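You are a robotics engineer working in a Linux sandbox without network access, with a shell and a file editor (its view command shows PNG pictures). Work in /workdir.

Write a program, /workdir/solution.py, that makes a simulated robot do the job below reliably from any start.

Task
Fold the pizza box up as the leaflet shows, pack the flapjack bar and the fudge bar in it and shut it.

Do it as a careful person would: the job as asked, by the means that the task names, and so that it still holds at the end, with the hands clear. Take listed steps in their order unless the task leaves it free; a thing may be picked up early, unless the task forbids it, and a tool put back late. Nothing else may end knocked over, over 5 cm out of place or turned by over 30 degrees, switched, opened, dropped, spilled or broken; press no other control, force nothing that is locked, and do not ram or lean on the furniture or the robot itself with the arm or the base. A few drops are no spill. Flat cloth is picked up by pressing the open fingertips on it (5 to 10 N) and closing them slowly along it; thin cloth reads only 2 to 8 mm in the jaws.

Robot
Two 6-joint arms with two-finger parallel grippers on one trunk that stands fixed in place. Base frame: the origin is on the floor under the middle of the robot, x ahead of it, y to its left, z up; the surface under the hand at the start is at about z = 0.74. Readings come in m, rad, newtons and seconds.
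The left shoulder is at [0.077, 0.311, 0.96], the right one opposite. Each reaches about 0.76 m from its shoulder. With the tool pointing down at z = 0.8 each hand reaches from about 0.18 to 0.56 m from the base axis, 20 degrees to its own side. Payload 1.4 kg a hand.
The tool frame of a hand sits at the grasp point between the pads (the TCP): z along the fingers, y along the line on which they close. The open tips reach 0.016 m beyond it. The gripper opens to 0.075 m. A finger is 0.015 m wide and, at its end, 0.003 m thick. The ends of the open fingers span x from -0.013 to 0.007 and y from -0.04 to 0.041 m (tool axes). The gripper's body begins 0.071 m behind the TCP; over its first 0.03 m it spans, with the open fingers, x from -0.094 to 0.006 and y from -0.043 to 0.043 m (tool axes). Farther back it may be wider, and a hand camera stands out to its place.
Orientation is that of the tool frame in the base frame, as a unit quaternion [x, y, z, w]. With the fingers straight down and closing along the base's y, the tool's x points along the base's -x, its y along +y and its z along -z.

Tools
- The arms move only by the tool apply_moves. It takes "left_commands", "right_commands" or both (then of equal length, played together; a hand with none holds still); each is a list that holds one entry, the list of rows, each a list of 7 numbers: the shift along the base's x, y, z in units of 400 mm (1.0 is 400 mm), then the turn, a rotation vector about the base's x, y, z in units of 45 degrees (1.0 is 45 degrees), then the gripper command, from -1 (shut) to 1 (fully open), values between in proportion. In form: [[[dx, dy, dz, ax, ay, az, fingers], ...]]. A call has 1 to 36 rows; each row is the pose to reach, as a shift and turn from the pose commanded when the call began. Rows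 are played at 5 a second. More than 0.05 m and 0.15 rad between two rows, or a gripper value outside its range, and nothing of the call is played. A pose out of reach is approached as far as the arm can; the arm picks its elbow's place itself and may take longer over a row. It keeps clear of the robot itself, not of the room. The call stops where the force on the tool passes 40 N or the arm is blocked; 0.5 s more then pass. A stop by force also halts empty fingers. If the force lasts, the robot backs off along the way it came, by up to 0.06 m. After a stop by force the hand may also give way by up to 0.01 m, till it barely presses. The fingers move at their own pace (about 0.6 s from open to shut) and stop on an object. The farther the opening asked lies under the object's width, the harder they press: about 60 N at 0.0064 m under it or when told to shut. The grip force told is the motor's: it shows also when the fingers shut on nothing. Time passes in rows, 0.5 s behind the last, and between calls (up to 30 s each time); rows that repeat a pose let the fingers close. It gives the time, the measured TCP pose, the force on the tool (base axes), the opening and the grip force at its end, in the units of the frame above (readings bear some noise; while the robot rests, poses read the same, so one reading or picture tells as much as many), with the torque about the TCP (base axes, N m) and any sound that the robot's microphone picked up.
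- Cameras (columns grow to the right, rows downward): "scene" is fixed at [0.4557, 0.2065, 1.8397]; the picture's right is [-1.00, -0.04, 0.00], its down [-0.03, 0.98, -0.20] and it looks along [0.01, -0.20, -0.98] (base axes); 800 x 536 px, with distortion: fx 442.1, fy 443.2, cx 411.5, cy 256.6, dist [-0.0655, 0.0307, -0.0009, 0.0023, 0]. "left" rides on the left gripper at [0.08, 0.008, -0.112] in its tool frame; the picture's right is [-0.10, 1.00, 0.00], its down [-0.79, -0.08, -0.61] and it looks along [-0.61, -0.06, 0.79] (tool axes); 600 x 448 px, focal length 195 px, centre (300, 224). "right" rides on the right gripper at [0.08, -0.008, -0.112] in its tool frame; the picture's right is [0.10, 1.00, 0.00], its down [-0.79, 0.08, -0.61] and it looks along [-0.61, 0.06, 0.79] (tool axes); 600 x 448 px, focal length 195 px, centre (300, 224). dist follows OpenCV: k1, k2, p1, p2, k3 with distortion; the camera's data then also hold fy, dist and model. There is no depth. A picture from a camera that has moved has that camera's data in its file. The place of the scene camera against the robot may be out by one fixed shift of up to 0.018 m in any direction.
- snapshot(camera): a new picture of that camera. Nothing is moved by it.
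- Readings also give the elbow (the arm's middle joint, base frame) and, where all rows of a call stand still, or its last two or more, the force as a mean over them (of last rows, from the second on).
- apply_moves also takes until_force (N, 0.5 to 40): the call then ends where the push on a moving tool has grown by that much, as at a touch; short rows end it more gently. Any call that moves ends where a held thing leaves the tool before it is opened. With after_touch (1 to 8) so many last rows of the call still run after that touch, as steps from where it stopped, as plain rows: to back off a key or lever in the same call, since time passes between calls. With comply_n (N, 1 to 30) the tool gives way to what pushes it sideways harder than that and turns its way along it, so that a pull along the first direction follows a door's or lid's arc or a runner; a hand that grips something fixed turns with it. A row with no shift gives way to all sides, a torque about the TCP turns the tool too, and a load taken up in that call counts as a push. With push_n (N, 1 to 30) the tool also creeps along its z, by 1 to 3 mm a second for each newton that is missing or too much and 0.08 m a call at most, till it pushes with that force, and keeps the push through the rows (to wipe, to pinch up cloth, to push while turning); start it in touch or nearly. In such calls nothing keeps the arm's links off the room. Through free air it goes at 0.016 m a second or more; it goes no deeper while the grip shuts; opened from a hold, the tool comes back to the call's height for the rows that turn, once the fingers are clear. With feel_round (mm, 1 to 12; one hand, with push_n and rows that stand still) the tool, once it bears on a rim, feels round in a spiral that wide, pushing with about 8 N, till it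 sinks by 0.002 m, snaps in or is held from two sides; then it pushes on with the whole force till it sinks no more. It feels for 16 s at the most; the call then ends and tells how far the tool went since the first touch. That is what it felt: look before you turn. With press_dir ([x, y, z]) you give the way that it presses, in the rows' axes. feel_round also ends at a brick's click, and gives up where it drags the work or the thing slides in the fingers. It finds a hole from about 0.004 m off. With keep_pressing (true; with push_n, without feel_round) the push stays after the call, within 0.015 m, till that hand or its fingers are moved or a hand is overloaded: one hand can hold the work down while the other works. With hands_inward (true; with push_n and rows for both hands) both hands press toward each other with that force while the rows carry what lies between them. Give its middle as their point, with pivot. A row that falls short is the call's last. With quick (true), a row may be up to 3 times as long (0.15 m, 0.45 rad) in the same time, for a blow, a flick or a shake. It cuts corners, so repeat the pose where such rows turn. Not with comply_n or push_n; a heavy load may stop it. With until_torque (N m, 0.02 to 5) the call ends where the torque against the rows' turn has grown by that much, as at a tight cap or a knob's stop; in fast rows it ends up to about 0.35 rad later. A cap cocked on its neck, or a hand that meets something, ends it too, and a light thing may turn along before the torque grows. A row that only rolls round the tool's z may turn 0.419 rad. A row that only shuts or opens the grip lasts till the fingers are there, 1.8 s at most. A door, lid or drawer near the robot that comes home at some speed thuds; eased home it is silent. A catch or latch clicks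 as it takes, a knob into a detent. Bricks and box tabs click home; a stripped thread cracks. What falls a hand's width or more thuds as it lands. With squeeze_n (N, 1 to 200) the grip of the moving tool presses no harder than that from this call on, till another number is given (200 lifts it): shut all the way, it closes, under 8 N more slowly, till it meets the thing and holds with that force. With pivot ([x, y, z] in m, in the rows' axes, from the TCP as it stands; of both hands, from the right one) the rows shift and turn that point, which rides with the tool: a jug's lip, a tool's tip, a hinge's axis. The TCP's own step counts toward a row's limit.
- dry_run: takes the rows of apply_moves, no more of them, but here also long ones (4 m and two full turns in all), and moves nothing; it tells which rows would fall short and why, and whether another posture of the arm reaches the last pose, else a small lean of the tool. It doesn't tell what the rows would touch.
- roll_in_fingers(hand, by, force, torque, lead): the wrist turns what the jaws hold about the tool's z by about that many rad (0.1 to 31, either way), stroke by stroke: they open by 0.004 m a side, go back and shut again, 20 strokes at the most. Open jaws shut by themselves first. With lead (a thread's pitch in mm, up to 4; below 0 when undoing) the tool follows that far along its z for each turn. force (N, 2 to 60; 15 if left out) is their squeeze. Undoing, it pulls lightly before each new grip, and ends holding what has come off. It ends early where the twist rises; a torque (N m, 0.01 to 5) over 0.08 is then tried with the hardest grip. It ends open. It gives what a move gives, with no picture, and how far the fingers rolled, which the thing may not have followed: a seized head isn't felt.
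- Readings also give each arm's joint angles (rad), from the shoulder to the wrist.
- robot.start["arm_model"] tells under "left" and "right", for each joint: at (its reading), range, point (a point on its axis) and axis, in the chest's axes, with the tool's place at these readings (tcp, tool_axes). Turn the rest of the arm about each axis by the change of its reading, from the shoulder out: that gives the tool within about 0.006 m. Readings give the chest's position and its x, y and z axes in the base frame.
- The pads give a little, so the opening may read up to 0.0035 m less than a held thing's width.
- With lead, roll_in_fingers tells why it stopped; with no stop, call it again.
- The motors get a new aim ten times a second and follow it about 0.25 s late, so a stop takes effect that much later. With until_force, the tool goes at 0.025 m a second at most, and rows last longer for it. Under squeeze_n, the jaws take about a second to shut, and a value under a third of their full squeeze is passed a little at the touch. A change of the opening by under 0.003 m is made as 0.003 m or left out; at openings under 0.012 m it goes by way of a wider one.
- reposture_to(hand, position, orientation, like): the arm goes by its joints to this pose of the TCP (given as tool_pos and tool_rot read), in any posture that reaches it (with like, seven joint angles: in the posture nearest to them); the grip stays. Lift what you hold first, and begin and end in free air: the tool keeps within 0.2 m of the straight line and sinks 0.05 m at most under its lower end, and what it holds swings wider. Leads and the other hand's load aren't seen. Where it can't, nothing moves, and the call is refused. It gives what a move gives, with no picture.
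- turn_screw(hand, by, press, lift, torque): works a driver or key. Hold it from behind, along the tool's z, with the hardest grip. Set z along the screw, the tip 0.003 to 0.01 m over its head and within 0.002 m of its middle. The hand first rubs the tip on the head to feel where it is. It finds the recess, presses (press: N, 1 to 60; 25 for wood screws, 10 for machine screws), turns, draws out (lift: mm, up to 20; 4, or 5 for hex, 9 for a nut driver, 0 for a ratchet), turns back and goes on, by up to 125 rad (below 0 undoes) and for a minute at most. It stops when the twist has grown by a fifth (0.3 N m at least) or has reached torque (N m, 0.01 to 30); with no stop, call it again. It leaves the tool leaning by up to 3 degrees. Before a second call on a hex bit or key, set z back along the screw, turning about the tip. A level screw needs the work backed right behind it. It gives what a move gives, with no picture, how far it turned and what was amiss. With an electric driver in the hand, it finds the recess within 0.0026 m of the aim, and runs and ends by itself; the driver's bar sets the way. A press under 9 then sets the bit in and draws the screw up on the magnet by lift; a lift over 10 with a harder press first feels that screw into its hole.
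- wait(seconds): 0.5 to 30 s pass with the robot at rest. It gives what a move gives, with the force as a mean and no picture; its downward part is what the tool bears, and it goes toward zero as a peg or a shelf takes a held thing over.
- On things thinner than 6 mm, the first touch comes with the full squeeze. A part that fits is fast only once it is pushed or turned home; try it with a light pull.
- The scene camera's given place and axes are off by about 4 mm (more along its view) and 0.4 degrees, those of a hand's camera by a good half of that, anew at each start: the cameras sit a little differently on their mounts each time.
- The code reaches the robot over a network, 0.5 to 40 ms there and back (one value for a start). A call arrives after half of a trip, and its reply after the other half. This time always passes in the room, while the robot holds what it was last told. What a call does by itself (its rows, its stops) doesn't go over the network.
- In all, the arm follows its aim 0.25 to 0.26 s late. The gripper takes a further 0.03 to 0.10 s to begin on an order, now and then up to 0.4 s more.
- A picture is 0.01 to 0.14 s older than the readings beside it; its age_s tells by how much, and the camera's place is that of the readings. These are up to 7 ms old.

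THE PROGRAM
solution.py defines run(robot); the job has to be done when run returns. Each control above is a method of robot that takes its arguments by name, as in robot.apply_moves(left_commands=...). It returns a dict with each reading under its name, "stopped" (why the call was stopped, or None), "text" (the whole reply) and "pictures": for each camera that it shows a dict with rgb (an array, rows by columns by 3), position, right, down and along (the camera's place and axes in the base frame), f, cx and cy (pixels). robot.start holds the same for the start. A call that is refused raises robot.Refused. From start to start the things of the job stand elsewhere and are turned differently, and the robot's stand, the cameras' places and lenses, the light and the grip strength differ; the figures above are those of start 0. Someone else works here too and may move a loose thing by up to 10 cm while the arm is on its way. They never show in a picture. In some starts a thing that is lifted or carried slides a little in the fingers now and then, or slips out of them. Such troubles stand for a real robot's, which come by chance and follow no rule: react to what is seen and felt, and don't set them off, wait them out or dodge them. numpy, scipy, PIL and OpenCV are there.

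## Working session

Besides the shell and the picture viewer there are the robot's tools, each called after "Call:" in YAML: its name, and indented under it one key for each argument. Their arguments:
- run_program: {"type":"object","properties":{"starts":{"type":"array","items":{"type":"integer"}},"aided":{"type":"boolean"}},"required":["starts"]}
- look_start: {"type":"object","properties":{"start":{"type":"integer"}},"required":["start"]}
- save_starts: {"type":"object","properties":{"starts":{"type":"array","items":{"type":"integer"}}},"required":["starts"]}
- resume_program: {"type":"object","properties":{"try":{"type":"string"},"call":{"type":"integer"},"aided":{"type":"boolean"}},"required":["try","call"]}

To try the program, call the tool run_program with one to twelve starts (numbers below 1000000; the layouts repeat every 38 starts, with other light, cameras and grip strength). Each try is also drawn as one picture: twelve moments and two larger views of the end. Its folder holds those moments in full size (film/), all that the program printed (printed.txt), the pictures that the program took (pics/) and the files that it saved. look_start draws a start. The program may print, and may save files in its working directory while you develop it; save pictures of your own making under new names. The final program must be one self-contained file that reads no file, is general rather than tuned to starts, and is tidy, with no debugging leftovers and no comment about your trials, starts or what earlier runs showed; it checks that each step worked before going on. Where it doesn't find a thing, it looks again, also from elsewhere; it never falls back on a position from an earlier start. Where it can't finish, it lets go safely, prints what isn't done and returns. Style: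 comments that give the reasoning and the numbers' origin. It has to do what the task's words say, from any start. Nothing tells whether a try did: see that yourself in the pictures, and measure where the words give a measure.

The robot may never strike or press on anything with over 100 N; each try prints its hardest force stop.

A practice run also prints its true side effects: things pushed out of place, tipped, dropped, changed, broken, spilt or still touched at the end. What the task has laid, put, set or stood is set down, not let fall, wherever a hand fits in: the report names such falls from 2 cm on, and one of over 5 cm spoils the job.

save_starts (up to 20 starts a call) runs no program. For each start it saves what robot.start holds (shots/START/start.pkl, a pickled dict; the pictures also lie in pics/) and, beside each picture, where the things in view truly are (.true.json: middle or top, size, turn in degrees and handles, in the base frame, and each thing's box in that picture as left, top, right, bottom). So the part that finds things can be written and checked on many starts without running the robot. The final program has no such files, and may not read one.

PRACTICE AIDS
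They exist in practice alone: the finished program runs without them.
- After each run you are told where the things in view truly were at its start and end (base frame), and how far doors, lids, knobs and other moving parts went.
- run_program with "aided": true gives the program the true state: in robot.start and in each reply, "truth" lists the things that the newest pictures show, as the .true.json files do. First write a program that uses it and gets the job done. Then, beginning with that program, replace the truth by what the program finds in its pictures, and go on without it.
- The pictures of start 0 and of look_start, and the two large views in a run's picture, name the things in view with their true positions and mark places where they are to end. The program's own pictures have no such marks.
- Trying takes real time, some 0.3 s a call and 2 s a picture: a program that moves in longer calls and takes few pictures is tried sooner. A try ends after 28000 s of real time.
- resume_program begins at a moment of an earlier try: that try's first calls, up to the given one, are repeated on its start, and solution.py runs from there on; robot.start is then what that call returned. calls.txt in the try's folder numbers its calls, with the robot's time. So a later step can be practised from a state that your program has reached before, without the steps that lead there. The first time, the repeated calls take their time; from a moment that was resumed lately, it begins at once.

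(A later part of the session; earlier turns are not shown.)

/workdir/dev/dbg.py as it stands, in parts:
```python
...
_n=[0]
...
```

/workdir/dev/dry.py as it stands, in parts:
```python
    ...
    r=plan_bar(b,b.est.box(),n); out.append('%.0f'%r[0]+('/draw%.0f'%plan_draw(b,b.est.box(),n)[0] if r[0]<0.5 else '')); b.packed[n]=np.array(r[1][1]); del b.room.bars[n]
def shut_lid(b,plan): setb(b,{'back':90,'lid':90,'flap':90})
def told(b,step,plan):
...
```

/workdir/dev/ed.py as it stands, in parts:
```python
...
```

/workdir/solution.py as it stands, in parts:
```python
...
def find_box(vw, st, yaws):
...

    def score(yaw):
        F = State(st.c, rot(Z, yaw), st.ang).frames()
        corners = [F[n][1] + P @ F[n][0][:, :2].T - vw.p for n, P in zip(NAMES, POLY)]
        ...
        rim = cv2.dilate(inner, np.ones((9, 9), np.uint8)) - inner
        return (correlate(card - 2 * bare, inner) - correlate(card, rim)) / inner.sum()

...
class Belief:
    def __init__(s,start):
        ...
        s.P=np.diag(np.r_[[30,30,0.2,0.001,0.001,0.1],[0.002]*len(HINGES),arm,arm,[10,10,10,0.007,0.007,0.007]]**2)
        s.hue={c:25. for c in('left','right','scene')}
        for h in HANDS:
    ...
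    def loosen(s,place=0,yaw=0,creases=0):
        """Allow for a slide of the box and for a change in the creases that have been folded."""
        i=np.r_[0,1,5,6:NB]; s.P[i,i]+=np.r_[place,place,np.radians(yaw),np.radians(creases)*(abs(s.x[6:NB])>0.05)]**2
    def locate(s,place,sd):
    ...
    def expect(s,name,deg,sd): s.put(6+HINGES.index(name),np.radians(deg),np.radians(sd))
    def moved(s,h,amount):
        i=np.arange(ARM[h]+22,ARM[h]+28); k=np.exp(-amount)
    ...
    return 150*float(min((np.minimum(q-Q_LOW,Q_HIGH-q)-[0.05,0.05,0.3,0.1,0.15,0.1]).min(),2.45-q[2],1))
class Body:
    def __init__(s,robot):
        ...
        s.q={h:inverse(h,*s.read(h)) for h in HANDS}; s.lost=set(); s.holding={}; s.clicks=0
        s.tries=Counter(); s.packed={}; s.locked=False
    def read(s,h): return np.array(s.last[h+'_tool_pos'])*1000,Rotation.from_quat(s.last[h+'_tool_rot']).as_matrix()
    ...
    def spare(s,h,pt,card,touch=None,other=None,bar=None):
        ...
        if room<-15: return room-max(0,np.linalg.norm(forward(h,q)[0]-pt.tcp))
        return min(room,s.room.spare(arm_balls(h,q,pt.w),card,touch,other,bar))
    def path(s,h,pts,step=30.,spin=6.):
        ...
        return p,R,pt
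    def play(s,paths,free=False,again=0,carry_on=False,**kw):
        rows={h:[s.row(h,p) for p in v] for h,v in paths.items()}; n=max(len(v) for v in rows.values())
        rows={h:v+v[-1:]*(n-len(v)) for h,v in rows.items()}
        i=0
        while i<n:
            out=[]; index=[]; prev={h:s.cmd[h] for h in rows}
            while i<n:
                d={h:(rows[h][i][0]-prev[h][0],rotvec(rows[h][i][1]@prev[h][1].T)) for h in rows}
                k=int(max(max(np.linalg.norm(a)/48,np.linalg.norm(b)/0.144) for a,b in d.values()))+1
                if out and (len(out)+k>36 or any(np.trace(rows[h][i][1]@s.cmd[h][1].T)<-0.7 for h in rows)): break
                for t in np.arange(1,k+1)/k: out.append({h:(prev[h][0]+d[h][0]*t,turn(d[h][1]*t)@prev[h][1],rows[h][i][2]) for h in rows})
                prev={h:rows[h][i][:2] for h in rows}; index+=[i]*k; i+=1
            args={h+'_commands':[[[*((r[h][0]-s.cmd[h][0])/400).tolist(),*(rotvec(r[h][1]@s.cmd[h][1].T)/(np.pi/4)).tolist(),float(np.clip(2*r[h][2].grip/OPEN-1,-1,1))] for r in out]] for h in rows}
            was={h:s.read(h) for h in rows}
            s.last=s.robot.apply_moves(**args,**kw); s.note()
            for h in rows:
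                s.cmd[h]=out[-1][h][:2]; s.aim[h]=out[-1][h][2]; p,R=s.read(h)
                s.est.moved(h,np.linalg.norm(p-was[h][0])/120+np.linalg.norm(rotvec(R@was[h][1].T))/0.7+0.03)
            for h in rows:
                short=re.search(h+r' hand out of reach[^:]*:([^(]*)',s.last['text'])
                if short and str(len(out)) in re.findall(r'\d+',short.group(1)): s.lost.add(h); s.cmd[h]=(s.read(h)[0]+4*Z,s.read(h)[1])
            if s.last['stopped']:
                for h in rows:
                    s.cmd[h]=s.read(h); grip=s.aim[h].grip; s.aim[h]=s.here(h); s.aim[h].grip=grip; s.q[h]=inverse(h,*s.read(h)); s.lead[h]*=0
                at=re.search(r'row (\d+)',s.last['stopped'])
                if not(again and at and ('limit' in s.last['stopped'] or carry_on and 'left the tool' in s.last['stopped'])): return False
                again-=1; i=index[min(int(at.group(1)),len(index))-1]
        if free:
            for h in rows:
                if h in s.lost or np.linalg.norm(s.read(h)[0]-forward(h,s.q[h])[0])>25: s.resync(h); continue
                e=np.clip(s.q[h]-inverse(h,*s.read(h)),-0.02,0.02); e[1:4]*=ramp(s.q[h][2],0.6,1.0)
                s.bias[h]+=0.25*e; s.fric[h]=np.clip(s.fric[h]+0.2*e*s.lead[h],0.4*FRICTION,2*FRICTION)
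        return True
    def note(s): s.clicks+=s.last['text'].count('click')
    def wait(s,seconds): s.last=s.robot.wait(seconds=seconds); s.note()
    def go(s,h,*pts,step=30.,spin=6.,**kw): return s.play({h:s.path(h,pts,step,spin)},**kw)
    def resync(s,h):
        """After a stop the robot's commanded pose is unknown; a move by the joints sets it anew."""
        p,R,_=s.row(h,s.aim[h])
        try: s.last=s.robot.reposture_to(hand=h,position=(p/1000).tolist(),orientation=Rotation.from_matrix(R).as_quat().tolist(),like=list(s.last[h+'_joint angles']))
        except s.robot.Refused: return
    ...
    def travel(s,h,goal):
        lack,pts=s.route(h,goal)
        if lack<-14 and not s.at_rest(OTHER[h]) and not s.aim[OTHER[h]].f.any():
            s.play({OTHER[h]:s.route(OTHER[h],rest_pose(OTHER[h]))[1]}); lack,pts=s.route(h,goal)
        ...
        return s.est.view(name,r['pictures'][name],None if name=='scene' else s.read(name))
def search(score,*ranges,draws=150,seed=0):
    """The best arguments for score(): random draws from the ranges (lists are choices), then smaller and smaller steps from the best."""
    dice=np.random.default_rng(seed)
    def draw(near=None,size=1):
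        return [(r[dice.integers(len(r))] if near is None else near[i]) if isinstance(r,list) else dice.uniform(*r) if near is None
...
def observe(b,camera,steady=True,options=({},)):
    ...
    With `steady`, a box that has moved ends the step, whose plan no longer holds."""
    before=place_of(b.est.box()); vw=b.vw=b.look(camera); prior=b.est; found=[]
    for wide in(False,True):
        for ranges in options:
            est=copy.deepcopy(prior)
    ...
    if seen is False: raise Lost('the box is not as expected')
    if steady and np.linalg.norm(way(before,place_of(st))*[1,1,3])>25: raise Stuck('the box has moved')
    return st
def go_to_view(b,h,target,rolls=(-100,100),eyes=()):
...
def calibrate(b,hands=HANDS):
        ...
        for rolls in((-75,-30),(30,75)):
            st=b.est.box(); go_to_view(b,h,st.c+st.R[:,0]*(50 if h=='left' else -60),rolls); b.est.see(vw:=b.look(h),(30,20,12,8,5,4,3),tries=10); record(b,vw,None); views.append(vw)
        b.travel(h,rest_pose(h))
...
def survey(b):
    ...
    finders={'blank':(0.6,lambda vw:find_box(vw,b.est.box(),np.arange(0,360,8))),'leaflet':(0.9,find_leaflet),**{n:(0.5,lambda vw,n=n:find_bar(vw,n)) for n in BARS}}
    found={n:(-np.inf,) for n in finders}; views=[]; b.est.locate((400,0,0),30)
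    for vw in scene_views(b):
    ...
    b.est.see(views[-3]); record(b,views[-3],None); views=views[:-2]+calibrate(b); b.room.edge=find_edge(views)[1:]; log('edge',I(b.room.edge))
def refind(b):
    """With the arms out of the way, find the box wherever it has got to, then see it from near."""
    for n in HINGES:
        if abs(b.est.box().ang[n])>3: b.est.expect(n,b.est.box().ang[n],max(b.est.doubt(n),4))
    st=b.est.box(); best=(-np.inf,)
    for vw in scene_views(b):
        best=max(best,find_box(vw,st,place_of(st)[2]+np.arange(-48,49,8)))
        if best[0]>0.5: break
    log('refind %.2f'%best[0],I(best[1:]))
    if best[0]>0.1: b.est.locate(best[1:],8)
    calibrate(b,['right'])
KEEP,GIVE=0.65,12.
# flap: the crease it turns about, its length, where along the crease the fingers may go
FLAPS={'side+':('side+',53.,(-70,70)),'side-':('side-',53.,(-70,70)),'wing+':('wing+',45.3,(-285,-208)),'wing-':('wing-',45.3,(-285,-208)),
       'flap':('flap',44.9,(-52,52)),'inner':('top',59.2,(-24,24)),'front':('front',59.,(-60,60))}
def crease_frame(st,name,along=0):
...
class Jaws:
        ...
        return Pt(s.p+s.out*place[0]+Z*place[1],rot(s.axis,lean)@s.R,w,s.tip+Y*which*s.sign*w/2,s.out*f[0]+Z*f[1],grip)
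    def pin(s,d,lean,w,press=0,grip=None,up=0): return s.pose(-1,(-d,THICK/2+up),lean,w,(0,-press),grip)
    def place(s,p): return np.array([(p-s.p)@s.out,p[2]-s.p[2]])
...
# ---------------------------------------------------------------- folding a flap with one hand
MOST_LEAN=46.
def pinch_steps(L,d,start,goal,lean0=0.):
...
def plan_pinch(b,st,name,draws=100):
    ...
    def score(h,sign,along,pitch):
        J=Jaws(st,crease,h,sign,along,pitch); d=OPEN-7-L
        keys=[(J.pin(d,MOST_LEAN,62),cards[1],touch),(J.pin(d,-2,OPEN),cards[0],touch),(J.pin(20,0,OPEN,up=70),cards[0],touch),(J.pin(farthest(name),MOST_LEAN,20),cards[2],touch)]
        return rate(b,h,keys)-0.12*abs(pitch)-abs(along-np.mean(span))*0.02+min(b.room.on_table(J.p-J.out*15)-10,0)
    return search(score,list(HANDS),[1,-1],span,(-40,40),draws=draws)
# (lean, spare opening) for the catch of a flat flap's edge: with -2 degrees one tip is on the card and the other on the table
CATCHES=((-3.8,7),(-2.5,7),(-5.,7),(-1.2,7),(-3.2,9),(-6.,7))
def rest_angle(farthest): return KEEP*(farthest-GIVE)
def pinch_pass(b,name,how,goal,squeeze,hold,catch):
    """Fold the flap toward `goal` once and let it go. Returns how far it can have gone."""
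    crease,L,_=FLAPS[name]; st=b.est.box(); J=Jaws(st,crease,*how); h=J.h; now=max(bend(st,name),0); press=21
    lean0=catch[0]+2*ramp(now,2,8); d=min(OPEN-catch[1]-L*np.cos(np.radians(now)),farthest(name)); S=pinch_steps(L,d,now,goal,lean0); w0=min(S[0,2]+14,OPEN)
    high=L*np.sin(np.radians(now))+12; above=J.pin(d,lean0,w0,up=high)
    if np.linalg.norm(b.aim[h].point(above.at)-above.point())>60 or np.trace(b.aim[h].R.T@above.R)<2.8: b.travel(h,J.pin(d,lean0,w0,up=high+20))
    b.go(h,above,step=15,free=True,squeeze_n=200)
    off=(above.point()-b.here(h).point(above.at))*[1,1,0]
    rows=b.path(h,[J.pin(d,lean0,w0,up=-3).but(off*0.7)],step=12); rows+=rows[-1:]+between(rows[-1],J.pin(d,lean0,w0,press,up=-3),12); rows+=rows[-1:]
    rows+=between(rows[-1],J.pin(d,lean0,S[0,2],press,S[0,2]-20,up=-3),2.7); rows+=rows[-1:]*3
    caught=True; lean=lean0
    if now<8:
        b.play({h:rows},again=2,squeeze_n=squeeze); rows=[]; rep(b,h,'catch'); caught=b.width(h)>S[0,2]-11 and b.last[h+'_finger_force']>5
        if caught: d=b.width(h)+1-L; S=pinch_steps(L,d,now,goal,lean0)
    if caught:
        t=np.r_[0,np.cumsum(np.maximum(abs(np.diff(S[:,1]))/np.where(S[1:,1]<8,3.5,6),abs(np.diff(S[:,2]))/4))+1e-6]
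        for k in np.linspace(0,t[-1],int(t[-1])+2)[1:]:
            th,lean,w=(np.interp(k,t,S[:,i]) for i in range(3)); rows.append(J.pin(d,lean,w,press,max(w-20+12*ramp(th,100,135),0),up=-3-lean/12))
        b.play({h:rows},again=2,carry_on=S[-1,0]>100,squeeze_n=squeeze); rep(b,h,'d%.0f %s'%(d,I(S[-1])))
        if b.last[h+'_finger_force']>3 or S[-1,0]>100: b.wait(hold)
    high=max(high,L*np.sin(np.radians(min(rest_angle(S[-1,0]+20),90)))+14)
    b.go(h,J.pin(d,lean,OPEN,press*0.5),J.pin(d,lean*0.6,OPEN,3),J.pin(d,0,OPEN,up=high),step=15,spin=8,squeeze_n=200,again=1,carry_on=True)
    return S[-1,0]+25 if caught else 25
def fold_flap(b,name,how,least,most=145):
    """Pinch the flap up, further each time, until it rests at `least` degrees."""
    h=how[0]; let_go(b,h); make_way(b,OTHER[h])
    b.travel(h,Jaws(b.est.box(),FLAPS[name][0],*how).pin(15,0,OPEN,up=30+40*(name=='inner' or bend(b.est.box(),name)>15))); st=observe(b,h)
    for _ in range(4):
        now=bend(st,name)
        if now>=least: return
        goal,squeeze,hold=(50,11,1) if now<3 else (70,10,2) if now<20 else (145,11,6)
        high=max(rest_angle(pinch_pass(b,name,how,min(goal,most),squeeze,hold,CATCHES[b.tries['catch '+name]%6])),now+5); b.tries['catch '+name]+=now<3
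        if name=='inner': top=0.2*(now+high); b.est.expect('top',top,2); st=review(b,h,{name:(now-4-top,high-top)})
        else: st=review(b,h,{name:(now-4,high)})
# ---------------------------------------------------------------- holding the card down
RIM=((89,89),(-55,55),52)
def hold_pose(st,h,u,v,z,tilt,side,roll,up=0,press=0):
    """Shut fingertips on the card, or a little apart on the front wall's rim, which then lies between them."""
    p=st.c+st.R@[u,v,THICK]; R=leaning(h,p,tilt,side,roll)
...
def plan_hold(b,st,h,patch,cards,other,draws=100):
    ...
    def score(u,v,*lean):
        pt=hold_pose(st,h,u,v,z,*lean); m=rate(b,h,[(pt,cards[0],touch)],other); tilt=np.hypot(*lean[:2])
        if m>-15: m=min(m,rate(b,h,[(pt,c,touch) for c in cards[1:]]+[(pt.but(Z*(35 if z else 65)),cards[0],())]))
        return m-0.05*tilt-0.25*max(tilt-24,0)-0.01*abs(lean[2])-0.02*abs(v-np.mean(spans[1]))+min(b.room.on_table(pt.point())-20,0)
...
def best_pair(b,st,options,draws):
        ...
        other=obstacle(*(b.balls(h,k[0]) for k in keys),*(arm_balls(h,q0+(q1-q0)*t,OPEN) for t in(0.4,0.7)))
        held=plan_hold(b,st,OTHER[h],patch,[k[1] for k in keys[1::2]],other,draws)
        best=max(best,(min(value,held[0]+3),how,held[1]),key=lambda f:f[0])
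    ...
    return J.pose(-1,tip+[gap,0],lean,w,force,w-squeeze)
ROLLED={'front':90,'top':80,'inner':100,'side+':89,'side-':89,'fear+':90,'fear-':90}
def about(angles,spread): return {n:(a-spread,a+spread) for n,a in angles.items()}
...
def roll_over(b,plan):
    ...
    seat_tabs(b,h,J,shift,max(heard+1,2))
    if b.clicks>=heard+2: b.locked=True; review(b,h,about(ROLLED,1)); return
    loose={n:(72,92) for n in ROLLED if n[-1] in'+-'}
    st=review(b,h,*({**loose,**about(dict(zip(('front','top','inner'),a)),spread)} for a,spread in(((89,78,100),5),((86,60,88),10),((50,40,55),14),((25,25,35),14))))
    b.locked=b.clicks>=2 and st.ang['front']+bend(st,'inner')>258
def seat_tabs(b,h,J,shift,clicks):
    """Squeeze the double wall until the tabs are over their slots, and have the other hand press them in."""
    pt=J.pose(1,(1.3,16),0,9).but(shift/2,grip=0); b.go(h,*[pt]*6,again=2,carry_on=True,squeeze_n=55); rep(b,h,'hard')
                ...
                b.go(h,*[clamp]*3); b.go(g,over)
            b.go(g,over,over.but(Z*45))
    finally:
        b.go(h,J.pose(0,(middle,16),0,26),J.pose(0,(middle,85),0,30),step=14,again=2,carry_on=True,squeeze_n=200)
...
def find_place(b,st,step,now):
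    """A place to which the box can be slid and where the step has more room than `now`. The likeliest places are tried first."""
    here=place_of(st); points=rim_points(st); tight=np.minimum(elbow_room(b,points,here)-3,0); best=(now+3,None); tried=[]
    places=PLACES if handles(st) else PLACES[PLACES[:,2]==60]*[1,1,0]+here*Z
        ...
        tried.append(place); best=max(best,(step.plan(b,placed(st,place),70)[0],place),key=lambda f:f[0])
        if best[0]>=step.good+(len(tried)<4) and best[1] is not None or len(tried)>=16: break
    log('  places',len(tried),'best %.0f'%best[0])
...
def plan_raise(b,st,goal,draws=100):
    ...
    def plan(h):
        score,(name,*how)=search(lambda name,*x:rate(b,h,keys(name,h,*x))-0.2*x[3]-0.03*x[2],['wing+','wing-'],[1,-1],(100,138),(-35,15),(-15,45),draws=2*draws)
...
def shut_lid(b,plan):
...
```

Call:
resume_program:
  try: "063_start0"
  call: 337
  aided: true

```text
start 0: the program ran to its end; ended at 738 s after 9 calls; force stops 1, the hardest at 40 N; side effects: none; picture: runs/068_start0/film.png
truly, at the start (base frame, m): pizza box middle [0.442, -0.146, 0.741], turned 143.0 degrees; flapjack bar middle [0.533, 0.101, 0.748], turned 121.0 degrees; pizza box inside top [0.441, -0.148, 0.743], turned 143.0 degrees; fudge bar middle [0.609, 0.224, 0.748], turned 173.0 degrees; pizza box right side middle [0.352, -0.077, 0.741], turned to 0.0 degrees (shut 90.0, open 0.0); pizza box right back ear middle [0.281, -0.171, 0.741], turned to 0.0 degrees (shut 90.0, open 0.0); pizza box back wall middle [0.37, -0.24, 0.741], turned to -0.0 degrees (shut 90.0, open 0.0); pizza box right front ear middle [0.424, 0.016, 0.741], turned to -0.0 degrees (shut 90.0, open 0.0); pizza box right lid wing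 middle [0.218, -0.27, 0.741], turned to 0.0 degrees (shut 90.0, open 0.0); pizza box lid middle [0.301, -0.33, 0.741], turned to 0.0 degrees (shut 90.0, open 0.0); pizza box front wall middle [0.514, -0.052, 0.741], turned to -0.0 degrees (shut 90.0, open 0.0); pizza box wall top middle [0.532, -0.029, 0.741], turned to -0.0 degrees (shut 90.0, open 0.0); pizza box left back ear middle [0.46, -0.308, 0.741], turned to 0.0 degrees (shut 90.0, open 0.0); pizza box left side middle [0.532, -0.215, 0.741], turned to 0.0 degrees (shut 90.0, open 0.0); pizza box inner wall middle [0.55, -0.005, 0.741], turned to -0.0 degrees (shut 90.0, open 0.0); pizza box left lid wing middle [0.381, -0.395, 0.741], turned to 0.0 degrees (shut 90.0, open 0.0)
truly, at the end (base frame, m): pizza box middle [0.392, -0.133, 0.742], turned 145.0 degrees; flapjack bar middle [0.533, 0.101, 0.748], turned 121.0 degrees; pizza box inside top [0.391, -0.134, 0.743], turned 145.0 degrees; fudge bar middle [0.609, 0.224, 0.748], turned 173.0 degrees; pizza box right front ear middle [0.396, -0.027, 0.769], turned to 89.6 degrees (shut 90.0, open 0.0); pizza box wall top middle [0.443, -0.061, 0.795], turned to 82.6 degrees (shut 90.0, open 0.0); pizza box front wall middle [0.445, -0.058, 0.768], turned to 89.5 degrees (shut 90.0, open 0.0); pizza box inner wall middle [0.441, -0.064, 0.769], turned to 96.6 degrees (shut 90.0, open 0.0); pizza box right side middle [0.321, -0.083, 0.768], turned to 89.0 degrees (shut 90.0, open 0.0); pizza box left front ear middle [0.49, -0.094, 0.769], turned to 89.6 degrees (shut 90.0, open 0.0); pizza box left side middle [0.463, -0.183, 0.768], turned to 89.0 degrees (shut 90.0, open 0.0); pizza box right back ear middle [0.294, -0.172, 0.769], turned to 90.6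 degrees (shut 90.0, open 0.0); pizza box left back ear middle [0.388, -0.239, 0.769], turned to 88.7 degrees (shut 90.0, open 0.0); pizza box back wall middle [0.324, -0.23, 0.742], turned to 0.0 degrees (shut 90.0, open 0.0); leaflet middle [0.588, -0.426, 0.873], turned -139.0 degrees; pizza box left lid wing middle [0.341, -0.384, 0.742], turned to 0.1 degrees (shut 90.0, open 0.0)
truly, parts that move: pizza box right side turns from 90 (shut) to 0 (open) degrees: 0 at the start, 0 to 149 on the way, 89 at the end; pizza box right back ear turns from 90 (shut) to 0 (open) degrees: 0 at the start, -35.9 to 172 on the way, 90.6 at the end; pizza box back wall turns from 90 (shut) to 0 (open) degrees: -0 at the start, -0.3 to 0.1 on the way, 0 at the end; pizza box right front ear turns from 90 (shut) to 0 (open) degrees: -0 at the start, -36 to 151.2 on the way, 89.6 at the end; pizza box right lid wing turns from 90 (shut) to 0 (open) degrees: 0 at the start, 0 to 0.2 on the way, 0.2 at the end; pizza box lid turns from 90 (shut) to 0 (open) degrees: 0 at the start, -0.2 to 0.2 on the way, -0 at the end; pizza box front wall turns from 90 (shut) to 0 (open) degrees: -0 at the start, -1 to 90.6 on the way, 89.5 at the end; pizza box wall top turns from 90 (shut) to 0 (open) degrees: -0 at the start, -0 to 83.5 on the way, 82.6 at the end
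```

```bash
cd /workdir; cat runs/068*/out.txt | cut -c1-500
```

```text
left [0.4165, -0.0361, 0.758] [0.305, 0.947, -0.049, 0.092] [0.74, 1.038, 0.0, 1.145, 0.749, 1.557, 0.119]
right [0.4967, -0.1102, 0.8607] [-0.414, 0.865, 0.278, 0.064] [0.264, 1.045, 0.0, 0.78, 1.288, 0.993, -0.62]
apart -5.640729669420857
left 7 2.199999999999932 [0.4165, -0.0361, 0.758] [0.4052, -0.0172, 0.8067] None ['stops so far: 1, the hardest at 40 N']
apart 11.011317590727778
96 67 97 11.011317590727778 [474.8 -73.1 985.8] [521.6 -96.6 954.5] 35.0 15.0
left 3 1.1000000000000227 [0.4054, -0.0172, 0.8068] [0.4054, -0.0173, 0.807] None ['stops so far: 1, the hardest at 40 N']
right 7 1.7000000000000455 [0.4971, -0.1101, 0.8613] [0.4993, -0.1577, 0.9117] None ['right hand out of reach, approached as far as the arm can: row 5 (row 5: joint 4 at its end (1 is at the shoulder); short by 0.011 m and 0.0 rad)', 'stops so far: 1, the hardest at 40 N']
left 3 1.099999999999909 [0.4056, -0.0172, 0.8075] [0.4057, -0.0173, 0.8076] None ['stops so far: 1, the hardest at 40 N']
```

```bash
cd /workdir; grep -h 'OOR\|out of reach' -r runs/*/out.txt runs/*/printed.txt | sed 's/^ *//' | cut -c1-230 | sort | uniq | shuf -n 30 --random-source=solution.py
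```

```text
!!  ['left OOR: row 1 (row 1: the arm would meet the other arm; short by 0.027 m and 0.087 rad)']
!!  ["right OOR: row 9 (row 9: the arm would meet the robot's body; short by 0.003 m and 0.0 rad)"]
!!  ['right hand out of reach, approached as far as the arm can: row 5 (row 5: the arm would meet the other arm; short by 0.006 m and 0.035 rad)']
!!  ["left OOR: row 5 (row 5: the arm can't take that pose from this posture; short by 0.004 m and 0.017 rad)"]
!!  ['left OOR: row 13 (row 13: the arm would meet the other arm; short by 0.006 m and 0.0 rad)']
!!  ['left OOR: row 1 (row 1: the arm would meet the other arm; short by 0.013 m and 0.087 rad)']
!!  ["right OOR: row 5 (row 5: the arm would meet the robot's body; short by 0.012 m and 0.052 rad)"]
!!  ["right OOR: row 6 (row 6: the arm would meet the robot's body; short by 0.005 m and 0.017 rad)"]
!!  ['left OOR: row 1 (row 1: the arm would meet the other arm; short by 0.008 m and 0.017 rad)']
!!  ['left hand out of reach, approached as far as the arm can: row 21 (row 21: the arm would meet the other arm; short by 0.004 m and 0.035 rad)']
!!  ['left OOR: row 9 (row 9: joint 4 at its end (1 is at the shoulder); short by 0.019 m and 0.052 rad)']
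!!  ['left OOR: row 1 (row 1: the arm would meet the other arm; short by 0.006 m and 0.017 rad)']
!!  ['left OOR: row 21 (row 21: the arm would meet the other arm; short by 0.01 m and 0.087 rad)']
!!  ["right hand out of reach, approached as far as the arm can: row 4 (row 4: the arm would meet the robot's body; short by 0.005 m and 0.017 rad)"]
!!  ["left OOR: row 7 (row 7: the arm would meet the robot's body; short by 0.012 m and 0.035 rad)"]
!!  ["left hand out of reach, approached as far as the arm can: row 2 (row 2: the arm can't take that pose from this posture; short by 0.015 m and"]
!!  ["left OOR: row 1 (row 1: the arm can't take that pose from this posture; short by 0.004 m and 0.0 rad)"]
!!  ["left OOR: row 7 (row 7: the arm would meet the robot's body; short by 0.013 m and 0.052 rad)"]
!!  ["left OOR: row 10 (row 10: the arm would meet the robot's body; short by 0.006 m and 0.017 rad)"]
!!  ["right OOR: row 7 (row 7: the arm would meet the robot's body; short by 0.003 m and 0.0 rad)"]
!!  ['left OOR: row 14 (row 14: the arm would meet the other arm; short by 0.011 m and 0.0 rad)']
!!  ["right hand out of reach, approached as far as the arm can: row 1 (row 1: the arm would meet the robot's body; short by 0.013 m and 0.017 rad)"]
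!!  ["left OOR: row 9 (row 9: the arm can't take that pose from this posture; short by 0.003 m and 0.0 rad)"]
!!  ['left OOR: row 32 (row 32: the arm would meet the other arm; short by 0.02 m and 0.035 rad)']
!!  ["right OOR: row 7 (row 7: the arm would meet the robot's body; short by 0.009 m and 0.017 rad)"]
!!  ['left OOR: row 1 (row 1: the arm would meet the other arm; short by 0.009 m and 0.0 rad)']
!!  ["right hand out of reach, approached as far as the arm can: row 5 (row 5: the arm would meet the robot's body; short by 0.009 m and 0.035 rad)"]
!!  ['left OOR: row 8 (row 8: the arm would meet the other arm; short by 0.009 m and 0.0 rad)']
!!  ['left OOR: row 4 (row 4: the arm would meet the other arm; short by 0.004 m and 0.07 rad)']
!!  ['right hand out of reach, approached as far as the arm can: row 1 (row 1: the arm would meet the other arm; short by 0.017 m and 0.017 rad)']
```

```bash
cd /workdir; awk '/#pinch flap/{f=1} f{print}' runs/063_start0/out.txt | cut -c1-200 | sed -n 1,92p
```

```text
#pinch flap 9:r,-1,18,-8  t1114 cpu102
  v121r  0.89/263  
   !!  ["right OOR: row 7 (row 7: the arm would meet the robot's body; short by 0.01 m and 0.035 rad)"]
    catch r -302,19,1 e -7,1,2 F 4,0,20 w74/0 | 
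  v122r  0.88/303 B471,-126,60 
    catch r -300,18,1 e -6,0,2 F 0,3,19 w67/14 | 
    d23 50,29,62 r -294,18,-1 e 1,1,2 F -1,1,17 w51/0 | flap=6
  v123r  0.87/272  
    d24 70,37,56 r -301,22,-2 e -7,4,1 F -3,-3,13 w40/12 | flap=46 B474,-121,60
  v124r  0.91/280 flap=26 B477,-116,59 
@34 1150.2
#raise the back 10:r,w,1,111,-25,-2 hold 89,5,52,22,5,61 t1150 cpu106
  v125l  0.75/242  
    hold l 91,9,54 e 5,7,-1 F 0,7,17 w4/0 | 
  v126r  0.83/329  
    grasp r -254,-83,27 e 1,-1,1 F 0,0,1 w2/28 | 
    20 r -246,-83,82 e -6,-1,-1 F 0,0,-3 w2/28 | back=3 lid=-5 TILT9
   !! row 6 (left hand):  limit at 40 N (the readings are 
    40 r -217,-81,125 e -14,1,-5 F -2,-2,-1 w2/28 | back=5 lid=-1 B486,-102,60 TILT13
    60 r -175,-83,168 e -22,-1,9 F -10,5,-1 w2/29 | back=16 lid=2 B494,-91,62 TILT16
    80 r -107,-83,178 e -12,-1,7 F -8,4,-1 w2/28 | back=53 TILT6
    back r -189,-81,131 e 4,1,-5 F 4,-6,1 w2/28 | back=40 lid=6 wing-=90 B477,-112,59
  v127r  0.96/294 lid=-2 wing-=87 
@35 1188.9
#pack the flapjack 0  t1189 cpu107
5:l,32,0,90,0,-1,0,-29,-5
   !!  ["left OOR: row 6 (row 6: the arm can't take that pose from this posture; short by 0.006 m and 0.0 rad)"]
bar 0.64 532,96,122 532,100,122 true 533,101,748,121,0
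    down l 209,59,16 e 0,-1,2 F 1,0,2 w75/0 | back=17
    grip l 209,61,13 e 0,0,-1 F 0,0,2 w48/8 | 
    over l 33,3,110 e 1,3,-7 F 3,10,-2 w48/8 | 
    set l 31,1,16 e -1,1,2 F 1,1,2 w48/8 | 
bar 0.69 33,-3,89 32,0,90 true 492,-85,751,149,0
@36 1216.4
#pack the fudge 0  t1216 cpu109
4:l,-36,0,270,180,-1,0,-28,11
bar 0.66 612,220,174 608,224,174 true 609,224,748,173,0
    down l 357,55,18 e 0,-1,1 F 0,-1,2 w75/0 | 
    grip l 358,55,16 e 1,0,0 F 0,-1,0 w49/6 | 
   !! row 8 (left hand): the held thing left the tool|ose 
bar 0.73 347,64,-65 -36,0,270 true 601,220,748,174,0
@37 1230.5
#pack the fudge 0  t1230 cpu111
4:l,-36,0,270,0,1,4,-31,-7
bar 0.67 604,216,174 600,216,-6 true 601,220,748,174,0
    down l 351,56,17 e 0,-1,1 F -1,3,2 w75/0 | 
    grip l 352,56,14 e 1,-1,-1 F 1,-3,-1 w48/7 | 
    over l -37,-2,113 e -1,3,-5 F -1,-5,0 w48/7 | 
    set l -36,-2,18 e 0,2,3 F 0,-1,4 w48/7 | 
bar 0.60 -36,1,89 -36,0,270 true 454,-140,751,150,0
@38 1252.3
#shut the lid 12:r,-1,0,-3,-43 hold 89,38,52,21,-4,0 t1252 cpu114
  v128l  0.71/375  
    hold l 90,42,56 e 2,6,1 F 1,1,17 w2/1 | 
  v129r  0.67/394  
    under r -300,0,4 e 3,0,-3 F -3,-4,-4 w0/47 | flap=30
    40 r -244,-1,111 e 5,-1,1 F 0,1,-2 w0/46 | back=39 lid=4 flap=28
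    70 r -155,0,171 e 3,0,-2 F -1,0,-3 w0/46 | back=64 lid=9
    115 r -60,1,126 e 0,0,-2 F -1,-2,2 w0/46 | back=91 lid=23
    138 r -36,1,110 e -3,0,1 F -7,4,4 w0/46 | lid=44 flap=21
    159 r -10,-1,81 e 7,-1,-2 F -3,4,2 w0/46 | lid=70 flap=19 B481,-106,60
tuck 13:1,0,-29
  v130l  0.74/124  ERR flap:27~2
    on l 105,2,119 e -1,1,-1 F 0,2,1 w0/46 | 
    0.5 l 89,2,89 e -5,2,-3 F 1,0,2 w0/46 | back=89 lid=79 flap=26
    1 l 49,2,89 e -23,2,3 F 0,-2,1 w0/46 | lid=81 bear+=98 bear-=94
    set l 51,2,89 e -20,1,3 F 0,-2,1 w0/46 | 
    in l 57,2,66 e -33,2,9 F -1,-1,1 w0/46 | back=91 lid=86
    in r -22,3,61 e 3,2,-11 F -1,0,1 w0/46 | 
    deeper r -20,2,58 e 4,1,-7 F -2,1,4 w0/46 | flap=24
    home r -16,-2,55 e 8,-3,-2 F -5,1,13 w0/46 | flap=18
  v131r  0.87/287 back=87 lid=78 flap=22 ERR bear-:99~2 wing+:85~0
@39 1309.5
shut the lid only -4
  places 16 best -1
#shut the lid -4:r,-1,0,-1,-40 hold 89,37,52,17,-8,1 t1310 cpu133
  v132l  0.62/224 back=49 lid=52 bear+=94 bear-=89 ERR back:78~3 lid:75~3 bear+:100~6 bear-:99~5 wing+:83~4
    hold l 90,42,55 e 1,5,0 F 0,2,17 w2/1 | 
  v133r FAIL 0.30/77 back=55 lid=54 ERR back:78~3 lid:75~3 bear+:100~6 bear-:99~5 wing+:83~4
STUCK the box is not as expected
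refind 0.33 516,-528,86
  v134r none 0.00/0  ERR B31,-422,26 wing+:83~4
  v135r none 0.00/0 back=53 ERR B31,-422,26 back:78~4 lid:75~4 bear+:100~6 bear-:99~5 wing+:83~4
@40 1380.2
shut the lid only -65
  places 16 best 5
shift 516,-528,86 -> 485,-170,98 -17:s,r,1,-40,-9,7 side+ 1
STUCK no hand can take the box by a wall
@41 1380.2
#shut the lid -65:r,1,30,25,-39  t1380 cpu158
STUCK there is no room for it
@42 1380.2
```

```bash
cd /workdir; cat > /tmp/p1.py <<'EOF'
exec(open('/workdir/dev/ed.py').read())
# ---- short rows end a call
sub(M,"    def play(s,paths","    def note(s)",'''    def play(s,paths,free=False,again=0,carry_on=False,**kw):
        rows={h:[s.row(h,p) for p in v] for h,v in paths.items()}; n=max(len(v) for v in rows.values())
        rows={h:v+v[-1:]*(n-len(v)) for h,v in rows.items()}
        i=shortfalls=0
        while i<n:
            out=[]; index=[]; prev={h:s.cmd[h] for h in rows}
            while i<n:
                d={h:(rows[h][i][0]-prev[h][0],rotvec(rows[h][i][1]@prev[h][1].T)) for h in rows}
                k=int(max(max(np.linalg.norm(a)/48,np.linalg.norm(b)/0.144) for a,b in d.values()))+1
                if out and (len(out)+k>36 or any(np.trace(rows[h][i][1]@s.cmd[h][1].T)<-0.7 for h in rows)): break
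                for t in np.arange(1,k+1)/k: out.append({h:(prev[h][0]+d[h][0]*t,turn(d[h][1]*t)@prev[h][1],rows[h][i][2]) for h in rows})
                prev={h:rows[h][i][:2] for h in rows}; index+=[i]*k; i+=1
            args={h+'_commands':[[[*((r[h][0]-s.cmd[h][0])/400).tolist(),*(rotvec(r[h][1]@s.cmd[h][1].T)/(np.pi/4)).tolist(),float(np.clip(2*r[h][2].grip/OPEN-1,-1,1))] for r in out]] for h in rows}
            was={h:s.read(h) for h in rows}
            s.last=s.robot.apply_moves(**args,**kw); s.note()
            short={h:(int(k),1000*float(far),float(turned)) for h,k,far,turned in re.findall(SHORT,s.last['text'])}
            end=min([len(out)]+[k for k,_,_ in short.values()])
            for h in rows:
                before=out[end-2][h] if end>1 else s.cmd[h]; s.cmd[h]=out[end-1][h][:2]; s.aim[h]=out[end-1][h][2]; p,R=s.read(h)
                s.est.moved(h,np.linalg.norm(p-was[h][0])/120+np.linalg.norm(rotvec(R@was[h][1].T))/0.7+0.03)
                if h in short:
                    s.lost.add(h); (p,R),(_,far,turned)=s.cmd[h],short[h]
                    s.cmd[h]=(p+unit(before[0]-p)*far,turn(unit(rotvec(before[1]@R.T))*turned)@R)
            if s.last['stopped']:
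                for h in rows: s.cmd[h]=s.read(h); s.halt(h)
                at=re.search(r'row (\\d+)',s.last['stopped'])
                if not(again and at and ('limit' in s.last['stopped'] or carry_on and 'left the tool' in s.last['stopped'])): return False
                again-=1; i=index[min(int(at.group(1)),len(index))-1]
            elif short:
                shortfalls+=1; i=index[end-1]+1
                if shortfalls>12 or max(far for _,far,_ in short.values())>(25 if i==n else 60):
                    for h in rows: s.halt(h)
                    return False
        if free:
            for h in rows:
                if h in s.lost or np.linalg.norm(s.read(h)[0]-forward(h,s.q[h])[0])>25: s.resync(h); continue
                e=np.clip(s.q[h]-inverse(h,*s.read(h)),-0.02,0.02); e[1:4]*=ramp(s.q[h][2],0.6,1.0)
                s.bias[h]+=0.25*e; s.fric[h]=np.clip(s.fric[h]+0.2*e*s.lead[h],0.4*FRICTION,2*FRICTION)
        return True
    def halt(s,h):
        """Take the pose where the hand has stopped as its aim."""
        grip=s.aim[h].grip; s.aim[h]=s.here(h); s.aim[h].grip=grip; s.q[h]=inverse(h,*s.read(h)); s.lead[h]*=0
''')
rp(M,("class Body:","SHORT=r'(left|right) hand out of reach[^:]*: row (\\d+).*?short by ([\\d.]+) m and ([\\d.]+) rad'\nclass Body:"),
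("        return min(room,s.room.spare(arm_balls(h,q,pt.w),card,touch,other,bar))",
"""        P=arm_balls(h,q,pt.w)
        if pt.f[2]<-10:
            sunk=P[BIG]+Z*pt.f[2]/0.55; room=min(room,(beyond(sunk,CHEST[None])[:,0]-RADII[BIG]).min()-4)
        return min(room,s.room.spare(P,card,touch,other,bar))"""),
("        lack,pts=s.route(h,goal)\n        if lack<-14 and not","""        if h in s.lost and s.here(h).point(TIP)[2]>TABLE+25: s.halt(h); s.resync(h)
        lack,pts=s.route(h,goal)
        if lack<-14 and not"""),
("s.tries=Counter(); s.packed={}; s.locked=False","s.tries=Counter(); s.packed={}; s.locked=False; s.doubts=()"),
("def search(score,*ranges,draws=150,seed=0):","DICE=np.random.default_rng(0)\ndef search(score,*ranges,draws=150):"),
("    dice=np.random.default_rng(seed)\n","    dice=DICE\n"))
# ---- fixed creases
rp(D,("s.hue={c:25.","s.free=np.ones(len(HINGES),bool); s.hue={c:25."),
("np.radians(creases)*(abs(s.x[6:NB])>0.05)]**2","np.radians(creases)*s.free*(abs(s.x[6:NB])>0.05)]**2"),
("    def moved(s,h,amount):","""    def fix(s,angles):
        for name,deg in angles.items(): s.expect(name,deg,0.7); s.free[HINGES.index(name)]=False
    def moved(s,h,amount):"""))
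rp(W,("    before=place_of(b.est.box()); vw=b.vw=b.look(camera); prior=b.est; found=[]","    before=b.est.box(); vw=b.vw=b.look(camera); prior=b.est; found=[]"),
("        for ranges in options:","        for ranges in(*options,*(d for d in b.doubts if d not in options)):"),
("""    if steady and np.linalg.norm(way(before,place_of(st))*[1,1,3])>25: raise Stuck('the box has moved')
""","""    if steady and np.linalg.norm(way(place_of(before),place_of(st))*[1,1,3])>25: raise Stuck('the box has moved')
    if steady and max(abs(st.ang[n]-before.ang[n]) for n in HINGES)>25: raise Stuck('a crease has given way')
"""))
sub(W,"def refind(b):",None,'''def refind(b):
    """With the arms out of the way, find the box wherever it has got to, then see it from near."""
    st=b.est.box(); best=(-np.inf,)
    for vw in scene_views(b):
        for ranges in({},*b.doubts):
            guess=st.copy(); guess.ang.update({n:np.mean(r) for n,r in ranges.items()})
            best=max(best,(*find_box(vw,guess,place_of(st)[2]+np.arange(-48,49,8)),ranges),key=lambda f:f[0])
        if best[0]>0.5: break
    log('refind %.2f'%best[0],I(best[1:4]),best[4])
    for n,free in zip(HINGES,b.est.free):
        low,high=best[4].get(n,(st.ang[n]-7,st.ang[n]+7))
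        if free and abs(low+high)>6: b.est.expect(n,(low+high)/2,(high-low)/4.5+1)
    if best[0]>0.1: b.est.locate(best[1:4],8)
    calibrate(b,['right'])
''')
rp(T,("        return (correlate(card - 2 * bare, inner) - correlate(card, rim)) / inner.sum()","        return (correlate(card - 2 * bare, inner) - correlate(card, rim)) / inner.sum() - far"),
("    def score(yaw):\n        F = State","    far = np.maximum(np.hypot(*np.meshgrid(MAP_X - st.c[0], MAP_Y - st.c[1], indexing='ij')) - 220, 0) / 400\n\n    def score(yaw):\n        F = State"))
rp(W,("b.est.locate((400,0,0),30)","b.est.locate((400,-130,0),30)"),("b.est.see(vw:=b.look(h),(30,20,12,8,5,4,3),tries=10); record(b,vw,None)","seen=b.est.see(vw:=b.look(h),(30,20,12,8,5,4,3),tries=10); record(b,vw,seen)"))
# ---- the pinch
rp(F,("    def pin(s,d,lean,w,press=0,grip=None,up=0): return s.pose(-1,(-d,THICK/2+up),lean,w,(0,-press),grip)",
"""    def pin(s,d,lean,w,press=0,grip=None,up=0,both=False):
        return s.pose(both-1,[-d,THICK/2+up]+arc(both*w/2,lean),lean,w,(0,-press),grip)"""),
("(J.pin(d,MOST_LEAN,62),cards[1],touch),(J.pin(d,-2,OPEN),cards[0],touch)","(J.pin(d,MOST_LEAN,62,21),cards[1],touch),(J.pin(6,FLAT_LEAN,OPEN,27),cards[0],touch)"),
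("(J.pin(farthest(name),MOST_LEAN,20),cards[2],touch)]","(J.pin(farthest(name),MOST_LEAN,20,21),cards[2],touch)]"),
("MOST_LEAN=46.","FLAT_LEAN,MOST_LEAN=-2.2,46."))
sub(F,"# (lean, spare opening)","# ---------------------------------------------------------------- holding",'''def rest_angle(farthest): return KEEP*(farthest-GIVE)
def pinch_pass(b,name,how,goal,squeeze,hold):
    """Fold the flap toward `goal` once and let it go. Returns how far it can have gone."""
    crease,L,_=FLAPS[name]; st=b.est.box(); J=Jaws(st,crease,*how); h=J.h; now=max(bend(st,name),0); low=now<LOW; lean=FLAT_LEAN
    d=6 if low else min(OPEN-7-L*np.cos(np.radians(now)),farthest(name)); S=pinch_steps(L,d,now,goal,lean); w0=min(S[0,2]+(11 if low else 14),OPEN)
    high=L*np.sin(np.radians(now))+12; above=J.pin(d,lean,w0,up=high); press=24 if low else 21
    if np.linalg.norm(b.aim[h].point(above.at)-above.point())>60 or np.trace(b.aim[h].R.T@above.R)<2.8: b.travel(h,J.pin(d,lean,w0,up=high+20))
    b.go(h,above,step=15,free=True,squeeze_n=200)
    off=(above.point()-b.here(h).point(above.at))*[0.7,0.7,0]
    def down(w,force,grip=None): return J.pin(d,FLAT_LEAN,w,force,grip,-3,low).but(off,grip=grip)
    rows=b.path(h,[down(w0,0)],step=12); rows+=rows[-1:]+between(rows[-1],down(w0,press+3*low),12); rows+=rows[-1:]
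    rows+=between(rows[-1],down(S[0,2],press+3*low,S[0,2]-20),2.7); rows+=rows[-1:]*3
    caught=True
    if low:
        b.play({h:rows},again=2,squeeze_n=squeeze); rows=[]; rep(b,h,'catch'); caught=b.width(h)>L-9 and b.last[h+'_finger_force']>5
        if caught: d=max(b.width(h)+1-L,1); S=pinch_steps(L,d,now,goal,lean)
    if caught:
        t=np.r_[0,np.cumsum(np.maximum(abs(np.diff(S[:,1]))/np.where(S[1:,1]<(22 if low else 8),3.5,6),abs(np.diff(S[:,2]))/4))+1e-6]
        for k in np.linspace(0,t[-1],int(t[-1])+2)[1:]:
            th,lean,w=(np.interp(k,t,S[:,i]) for i in range(3)); grip=max(w-20+12*ramp(th,100,135),0)
            rows.append(J.pin(d,lean,w,press,grip,up=-3-lean/12).but(off*low,grip=grip))
        b.play({h:rows},again=2,carry_on=S[-1,0]>100,squeeze_n=squeeze); rep(b,h,'d%.0f %s'%(d,I(S[-1])))
        if b.last[h+'_finger_force']>3 or S[-1,0]>100: b.wait(hold)
    high=max(high,L*np.sin(np.radians(min(rest_angle(S[-1,0]+20),90)))+14)
    b.go(h,J.pin(d,lean,OPEN,press*0.5),J.pin(d,lean*0.6*(not low),OPEN,3),J.pin(d,0,OPEN,up=high),step=15,spin=8,squeeze_n=200,again=1,carry_on=True)
    return S[-1,0]+(8 if low else 25) if caught else 25
LOW=10
def fold_flap(b,name,how,least,most=145):
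    """Pinch the flap up, further each time, until it rests at `least` degrees."""
    h=how[0]; let_go(b,h); make_way(b,OTHER[h])
    b.travel(h,Jaws(b.est.box(),FLAPS[name][0],*how).pin(15,0,OPEN,up=30+40*(name=='inner' or bend(b.est.box(),name)>15))); st=observe(b,h)
    for _ in range(5):
        now=bend(st,name)
        if now>=least: return
        goal,squeeze,hold=(50,17,2) if now<LOW else (70,10,2) if now<22 else (145,11,2 if now<38 else 4)
        high=max(rest_angle(pinch_pass(b,name,how,min(goal,most),squeeze,hold)),now+5)
        if name=='inner': top=0.2*(now+high); b.est.expect('top',top,2); st=review(b,h,{name:(now-4-top,high-top)})
        else: st=review(b,h,{name:(now-4,high)})
''')
rp(F,("held=plan_hold(b,st,OTHER[h],patch,[k[1] for k in keys[1::2]],other,draws)","held=plan_hold(b,st,OTHER[h],patch,list(dict.fromkeys(k[1] for k in keys)),other,draws)"),
("pt=hold_pose(st,h,u,v,z,*lean); m=rate","pt=hold_pose(st,h,u,v,z,*lean,press=18); m=rate"),
("[(pt.but(Z*(35 if z else 65)),cards[0],())]","[(pt.but(Z*(35 if z else 65),f=(0,0,0)),cards[0],())],other if z else None"),
("            b.go(g,over,over.but(Z*45))\n","            b.go(g,over,over.but(Z*28)); make_way(b,g)\n"),
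("    if b.clicks>=heard+2: b.locked=True; review(b,h,about(ROLLED,1)); return","    if b.clicks>=heard+2: b.locked=True; b.est.fix(ROLLED); review(b,h,{}); return"),
("    b.locked=b.clicks>=2 and st.ang['front']+bend(st,'inner')>258\n","    b.locked=b.clicks>=2 and st.ang['front']+bend(st,'inner')>258\n    if b.locked: b.est.fix(ROLLED)\n"),
("ROLLED={'front':90,'top':80,'inner':100,","ROLLED={'front':90,'top':82,'inner':97,"))
rp(H,("        return score,[h,name]+how,keys(name,h,*how),RIM","        return score,[h,name]+how,keys(name,h,*how),((-35,40),(-55,55),0)"),
("stages=[a for a in(70,115,138) if a>now-6]","stages=[a for a in(70,110,130) if a>now-6]"),
("    for a in(40,70,115,138,159):","    for a in(40,70,110,130,159):"),
("ends=[{'back':(40,92),'lid':(15,75),'flap':(25,75)},{'back':(84,92),'lid':(70,86),'flap':(20,100)},{'back':(5,50),'lid':(-5,20)}]","ends=list(AJAR)"),
("b.wait(5); review(b,h,*ends)","b.wait(5); b.doubts=AJAR; review(b,h,*ends)"),
("def shut_lid(b,plan):","AJAR=({'back':(35,75),'lid':(25,70),'flap':(35,75)},{'back':(84,92),'lid':(70,86),'flap':(20,100)},{'back':(5,50),'lid':(-5,20),'flap':(35,75)})\ndef shut_lid(b,plan):"),
("    for n,a in raised(159).items(): b.est.expect(n,a,3)\n","    for n,a in raised(159).items(): b.est.expect(n,a,3)\n    b.doubts=()\n"))
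rp(J,("+a[n]-3*b.tries['pinch '+n]),52,145,0,FOR_TRAY)","+a[n]-3*b.tries['pinch '+n]),66,145,0,FOR_TRAY)"),
("if a[n]<23: return pinching(n,23,145,8,FOR_TRAY)","if lacks('pinch ',n,66,55) and max(a['fear'+n[-1]],a['bear'+n[-1]])<30: return pinching(n,66,145,6,FOR_TRAY)"),
("if a[n]<23: return pinching(n,23,145,8,FOR_WINGS)","if lacks('pinch ',n,66,55): return pinching(n,66,145,6,FOR_WINGS)"),
("if a['flap']<27: return pinching('flap',27,80,7,FOR_LID)","if lacks('pinch ','flap',48,40): return pinching('flap',48,102,6,FOR_LID)"),
("seconds),8,unease)","seconds),6,unease)"),("seconds),7,unease)","seconds),5,unease)"),("plan_roll,roll_over,7,","plan_roll,roll_over,6,"),("plan_shut,shut_lid,8,","plan_shut,shut_lid,6,"),("raise_lid(b,plan,80),5,","raise_lid(b,plan,80),4,"))
rp(G,("best=(now+3,None)","best=(now+4,None)"),("best[0]>=step.good+(len(tried)<4)","best[0]>=step.good+3*(len(tried)<5)"))
EOF
python3 /tmp/p1.py; echo > dev/e.py; sh dev/mk.sh; python3 dev/undef.py solution.py; cat dev/dry.py; (timeout 400 python3 dev/dry.py 26 > /tmp/d26.txt 2>&1 &) ; timeout 400 python3 dev/dry.py 0; sleep 5; cat /tmp/d26.txt
```

```text
unused ['I1', 'box_state', 'finger', 'os', 'resume', 'run']
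exec(open('/workdir/dev/off.py').read())
# the whole job by the planners alone
out=[]
def setb(b,ang):
    for n,a in ang.items(): b.est.expect(n,a,0.1)
def shift_box(b,goal):
    st=b.est.box(); out.append('SHIFT%s[%.0f]'%(I(goal),(plan_shift if handles(st) else plan_slide)(b,st,goal)[0])); b.est.locate(goal,1); b.holding={}
def fold_flap(b,name,how,least,most): setb(b,{'top':13,'inner':19} if name=='inner' else {name:least+8}); b.holding={}
def hold(b,plan): b.holding={OTHER[plan[1][0]]:plan[2]}
def scoop(b,name,plan,*a): setb(b,{name:90}); hold(b,plan); name[0]=='s' and setb(b,{'fear'+name[-1]:-20,'bear'+name[-1]:-20})
def fold_ear(b,name,plan,*a): setb(b,{name:90 if name[0]=='b' else 82}); hold(b,plan)
def roll_over(b,plan): setb(b,ROLLED); b.locked=True; b.holding={}
def raise_lid(b,plan,goal): setb(b,{'back':22}); b.holding={}
def pack_bar(b,n):
    r=plan_bar(b,b.est.box(),n); out.append('%.0f'%r[0]+('/draw%.0f'%plan_draw(b,b.est.box(),n)[0] if r[0]<0.5 else '')); b.packed[n]=np.array(r[1][1]); del b.room.bars[n]
def shut_lid(b,plan): setb(b,{'back':90,'lid':90,'flap':90})
def told(b,step,plan):
    w=step.name.split(); out.append(w[0][:2]+w[-1][0]+w[-1][-1]+('%.0f'%plan[0] if plan[0]>=step.good else '(%.0f!)'%plan[0]))
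for k in map(int,sys.argv[1:]):
    b=body(k); out.clear(); t=time.process_time()
    try:
        while (s:=next_step(b)): take_step(b,s)
    except Stuck as e: out.append('STUCK')
    print(k,*out,'%.0fs'%(time.process_time()-t),flush=True)
0 pis-13 pis+12 crs+14 crs-14 tub+8 tub-8 tuf+13 tuf-8 piir-3 SHIFT410,-170,52[4] roft11 SHIFT560,-65,30[4] piw+13 piw-13 crw+15 crw-14 SHIFT410,-185,60[4] pifp7 rabk7 pafk0 5 pafe0 5 shld13 33s
```

```bash
cd /workdir; cat /tmp/d26.txt; python3 - <<'EOF'
exec(open('/workdir/dev/ed.py').read())
rp('/workdir/dev/dbg.py',("    _n[0]+=1; save(b,str(_n[0]));","    if b.tries[step.name]>=4 or _stuck[0]>=5: log('GIVE UP',step.name); raise SystemExit\n    _n[0]+=1; save(b,str(_n[0]));"),
("def log(*a): builtins.print(*a,file=_f,flush=True)","_stuck=[0]\ndef log(*a): _stuck[0]+=a[:1]==('STUCK',); builtins.print(*a,file=_f,flush=True)"))
rp('/workdir/dev/dbg.py',("log('GIVE UP',step.name); raise SystemExit","log('GIVE UP',step.name); b.tries[step.name]=9; return"))
EOF
sh dev/mk.sh; cat > dev/sum.sh <<'EOF'
# brief: steps, troubles, wrong estimates
for d in runs/$1*; do echo == $d; grep -E '^#|STUCK|FAIL|GIVE|only|^shift|^slide|^draw|refind|TILT[5-9]|TILT[1-9][0-9]|blocked|OOR|click|seek' $d/out.txt | sed -e 's/ hold .* t/ t/' -e 's/ cpu.*//' -e "s/(row [0-9]*: the arm //" | cut -c1-${2:-90} | tr '\n' ';' | sed 's/  */ /g'; echo; tail -3 $d/printed.txt; done
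EOF
```

```text
26 pis-13 SHIFT425,-95,75[4] pis+9 crs+13 crs-14 tub+11 tub-11 tuf+13 tuf-11 piir-4 roft(2!) SHIFT515,25,52[4] piw+13 piw-13 crw+15 crw-13 SHIFT470,-50,90[4] pifp13 rabk7 pafk0 6 pafe0 5 shld13 44s
```

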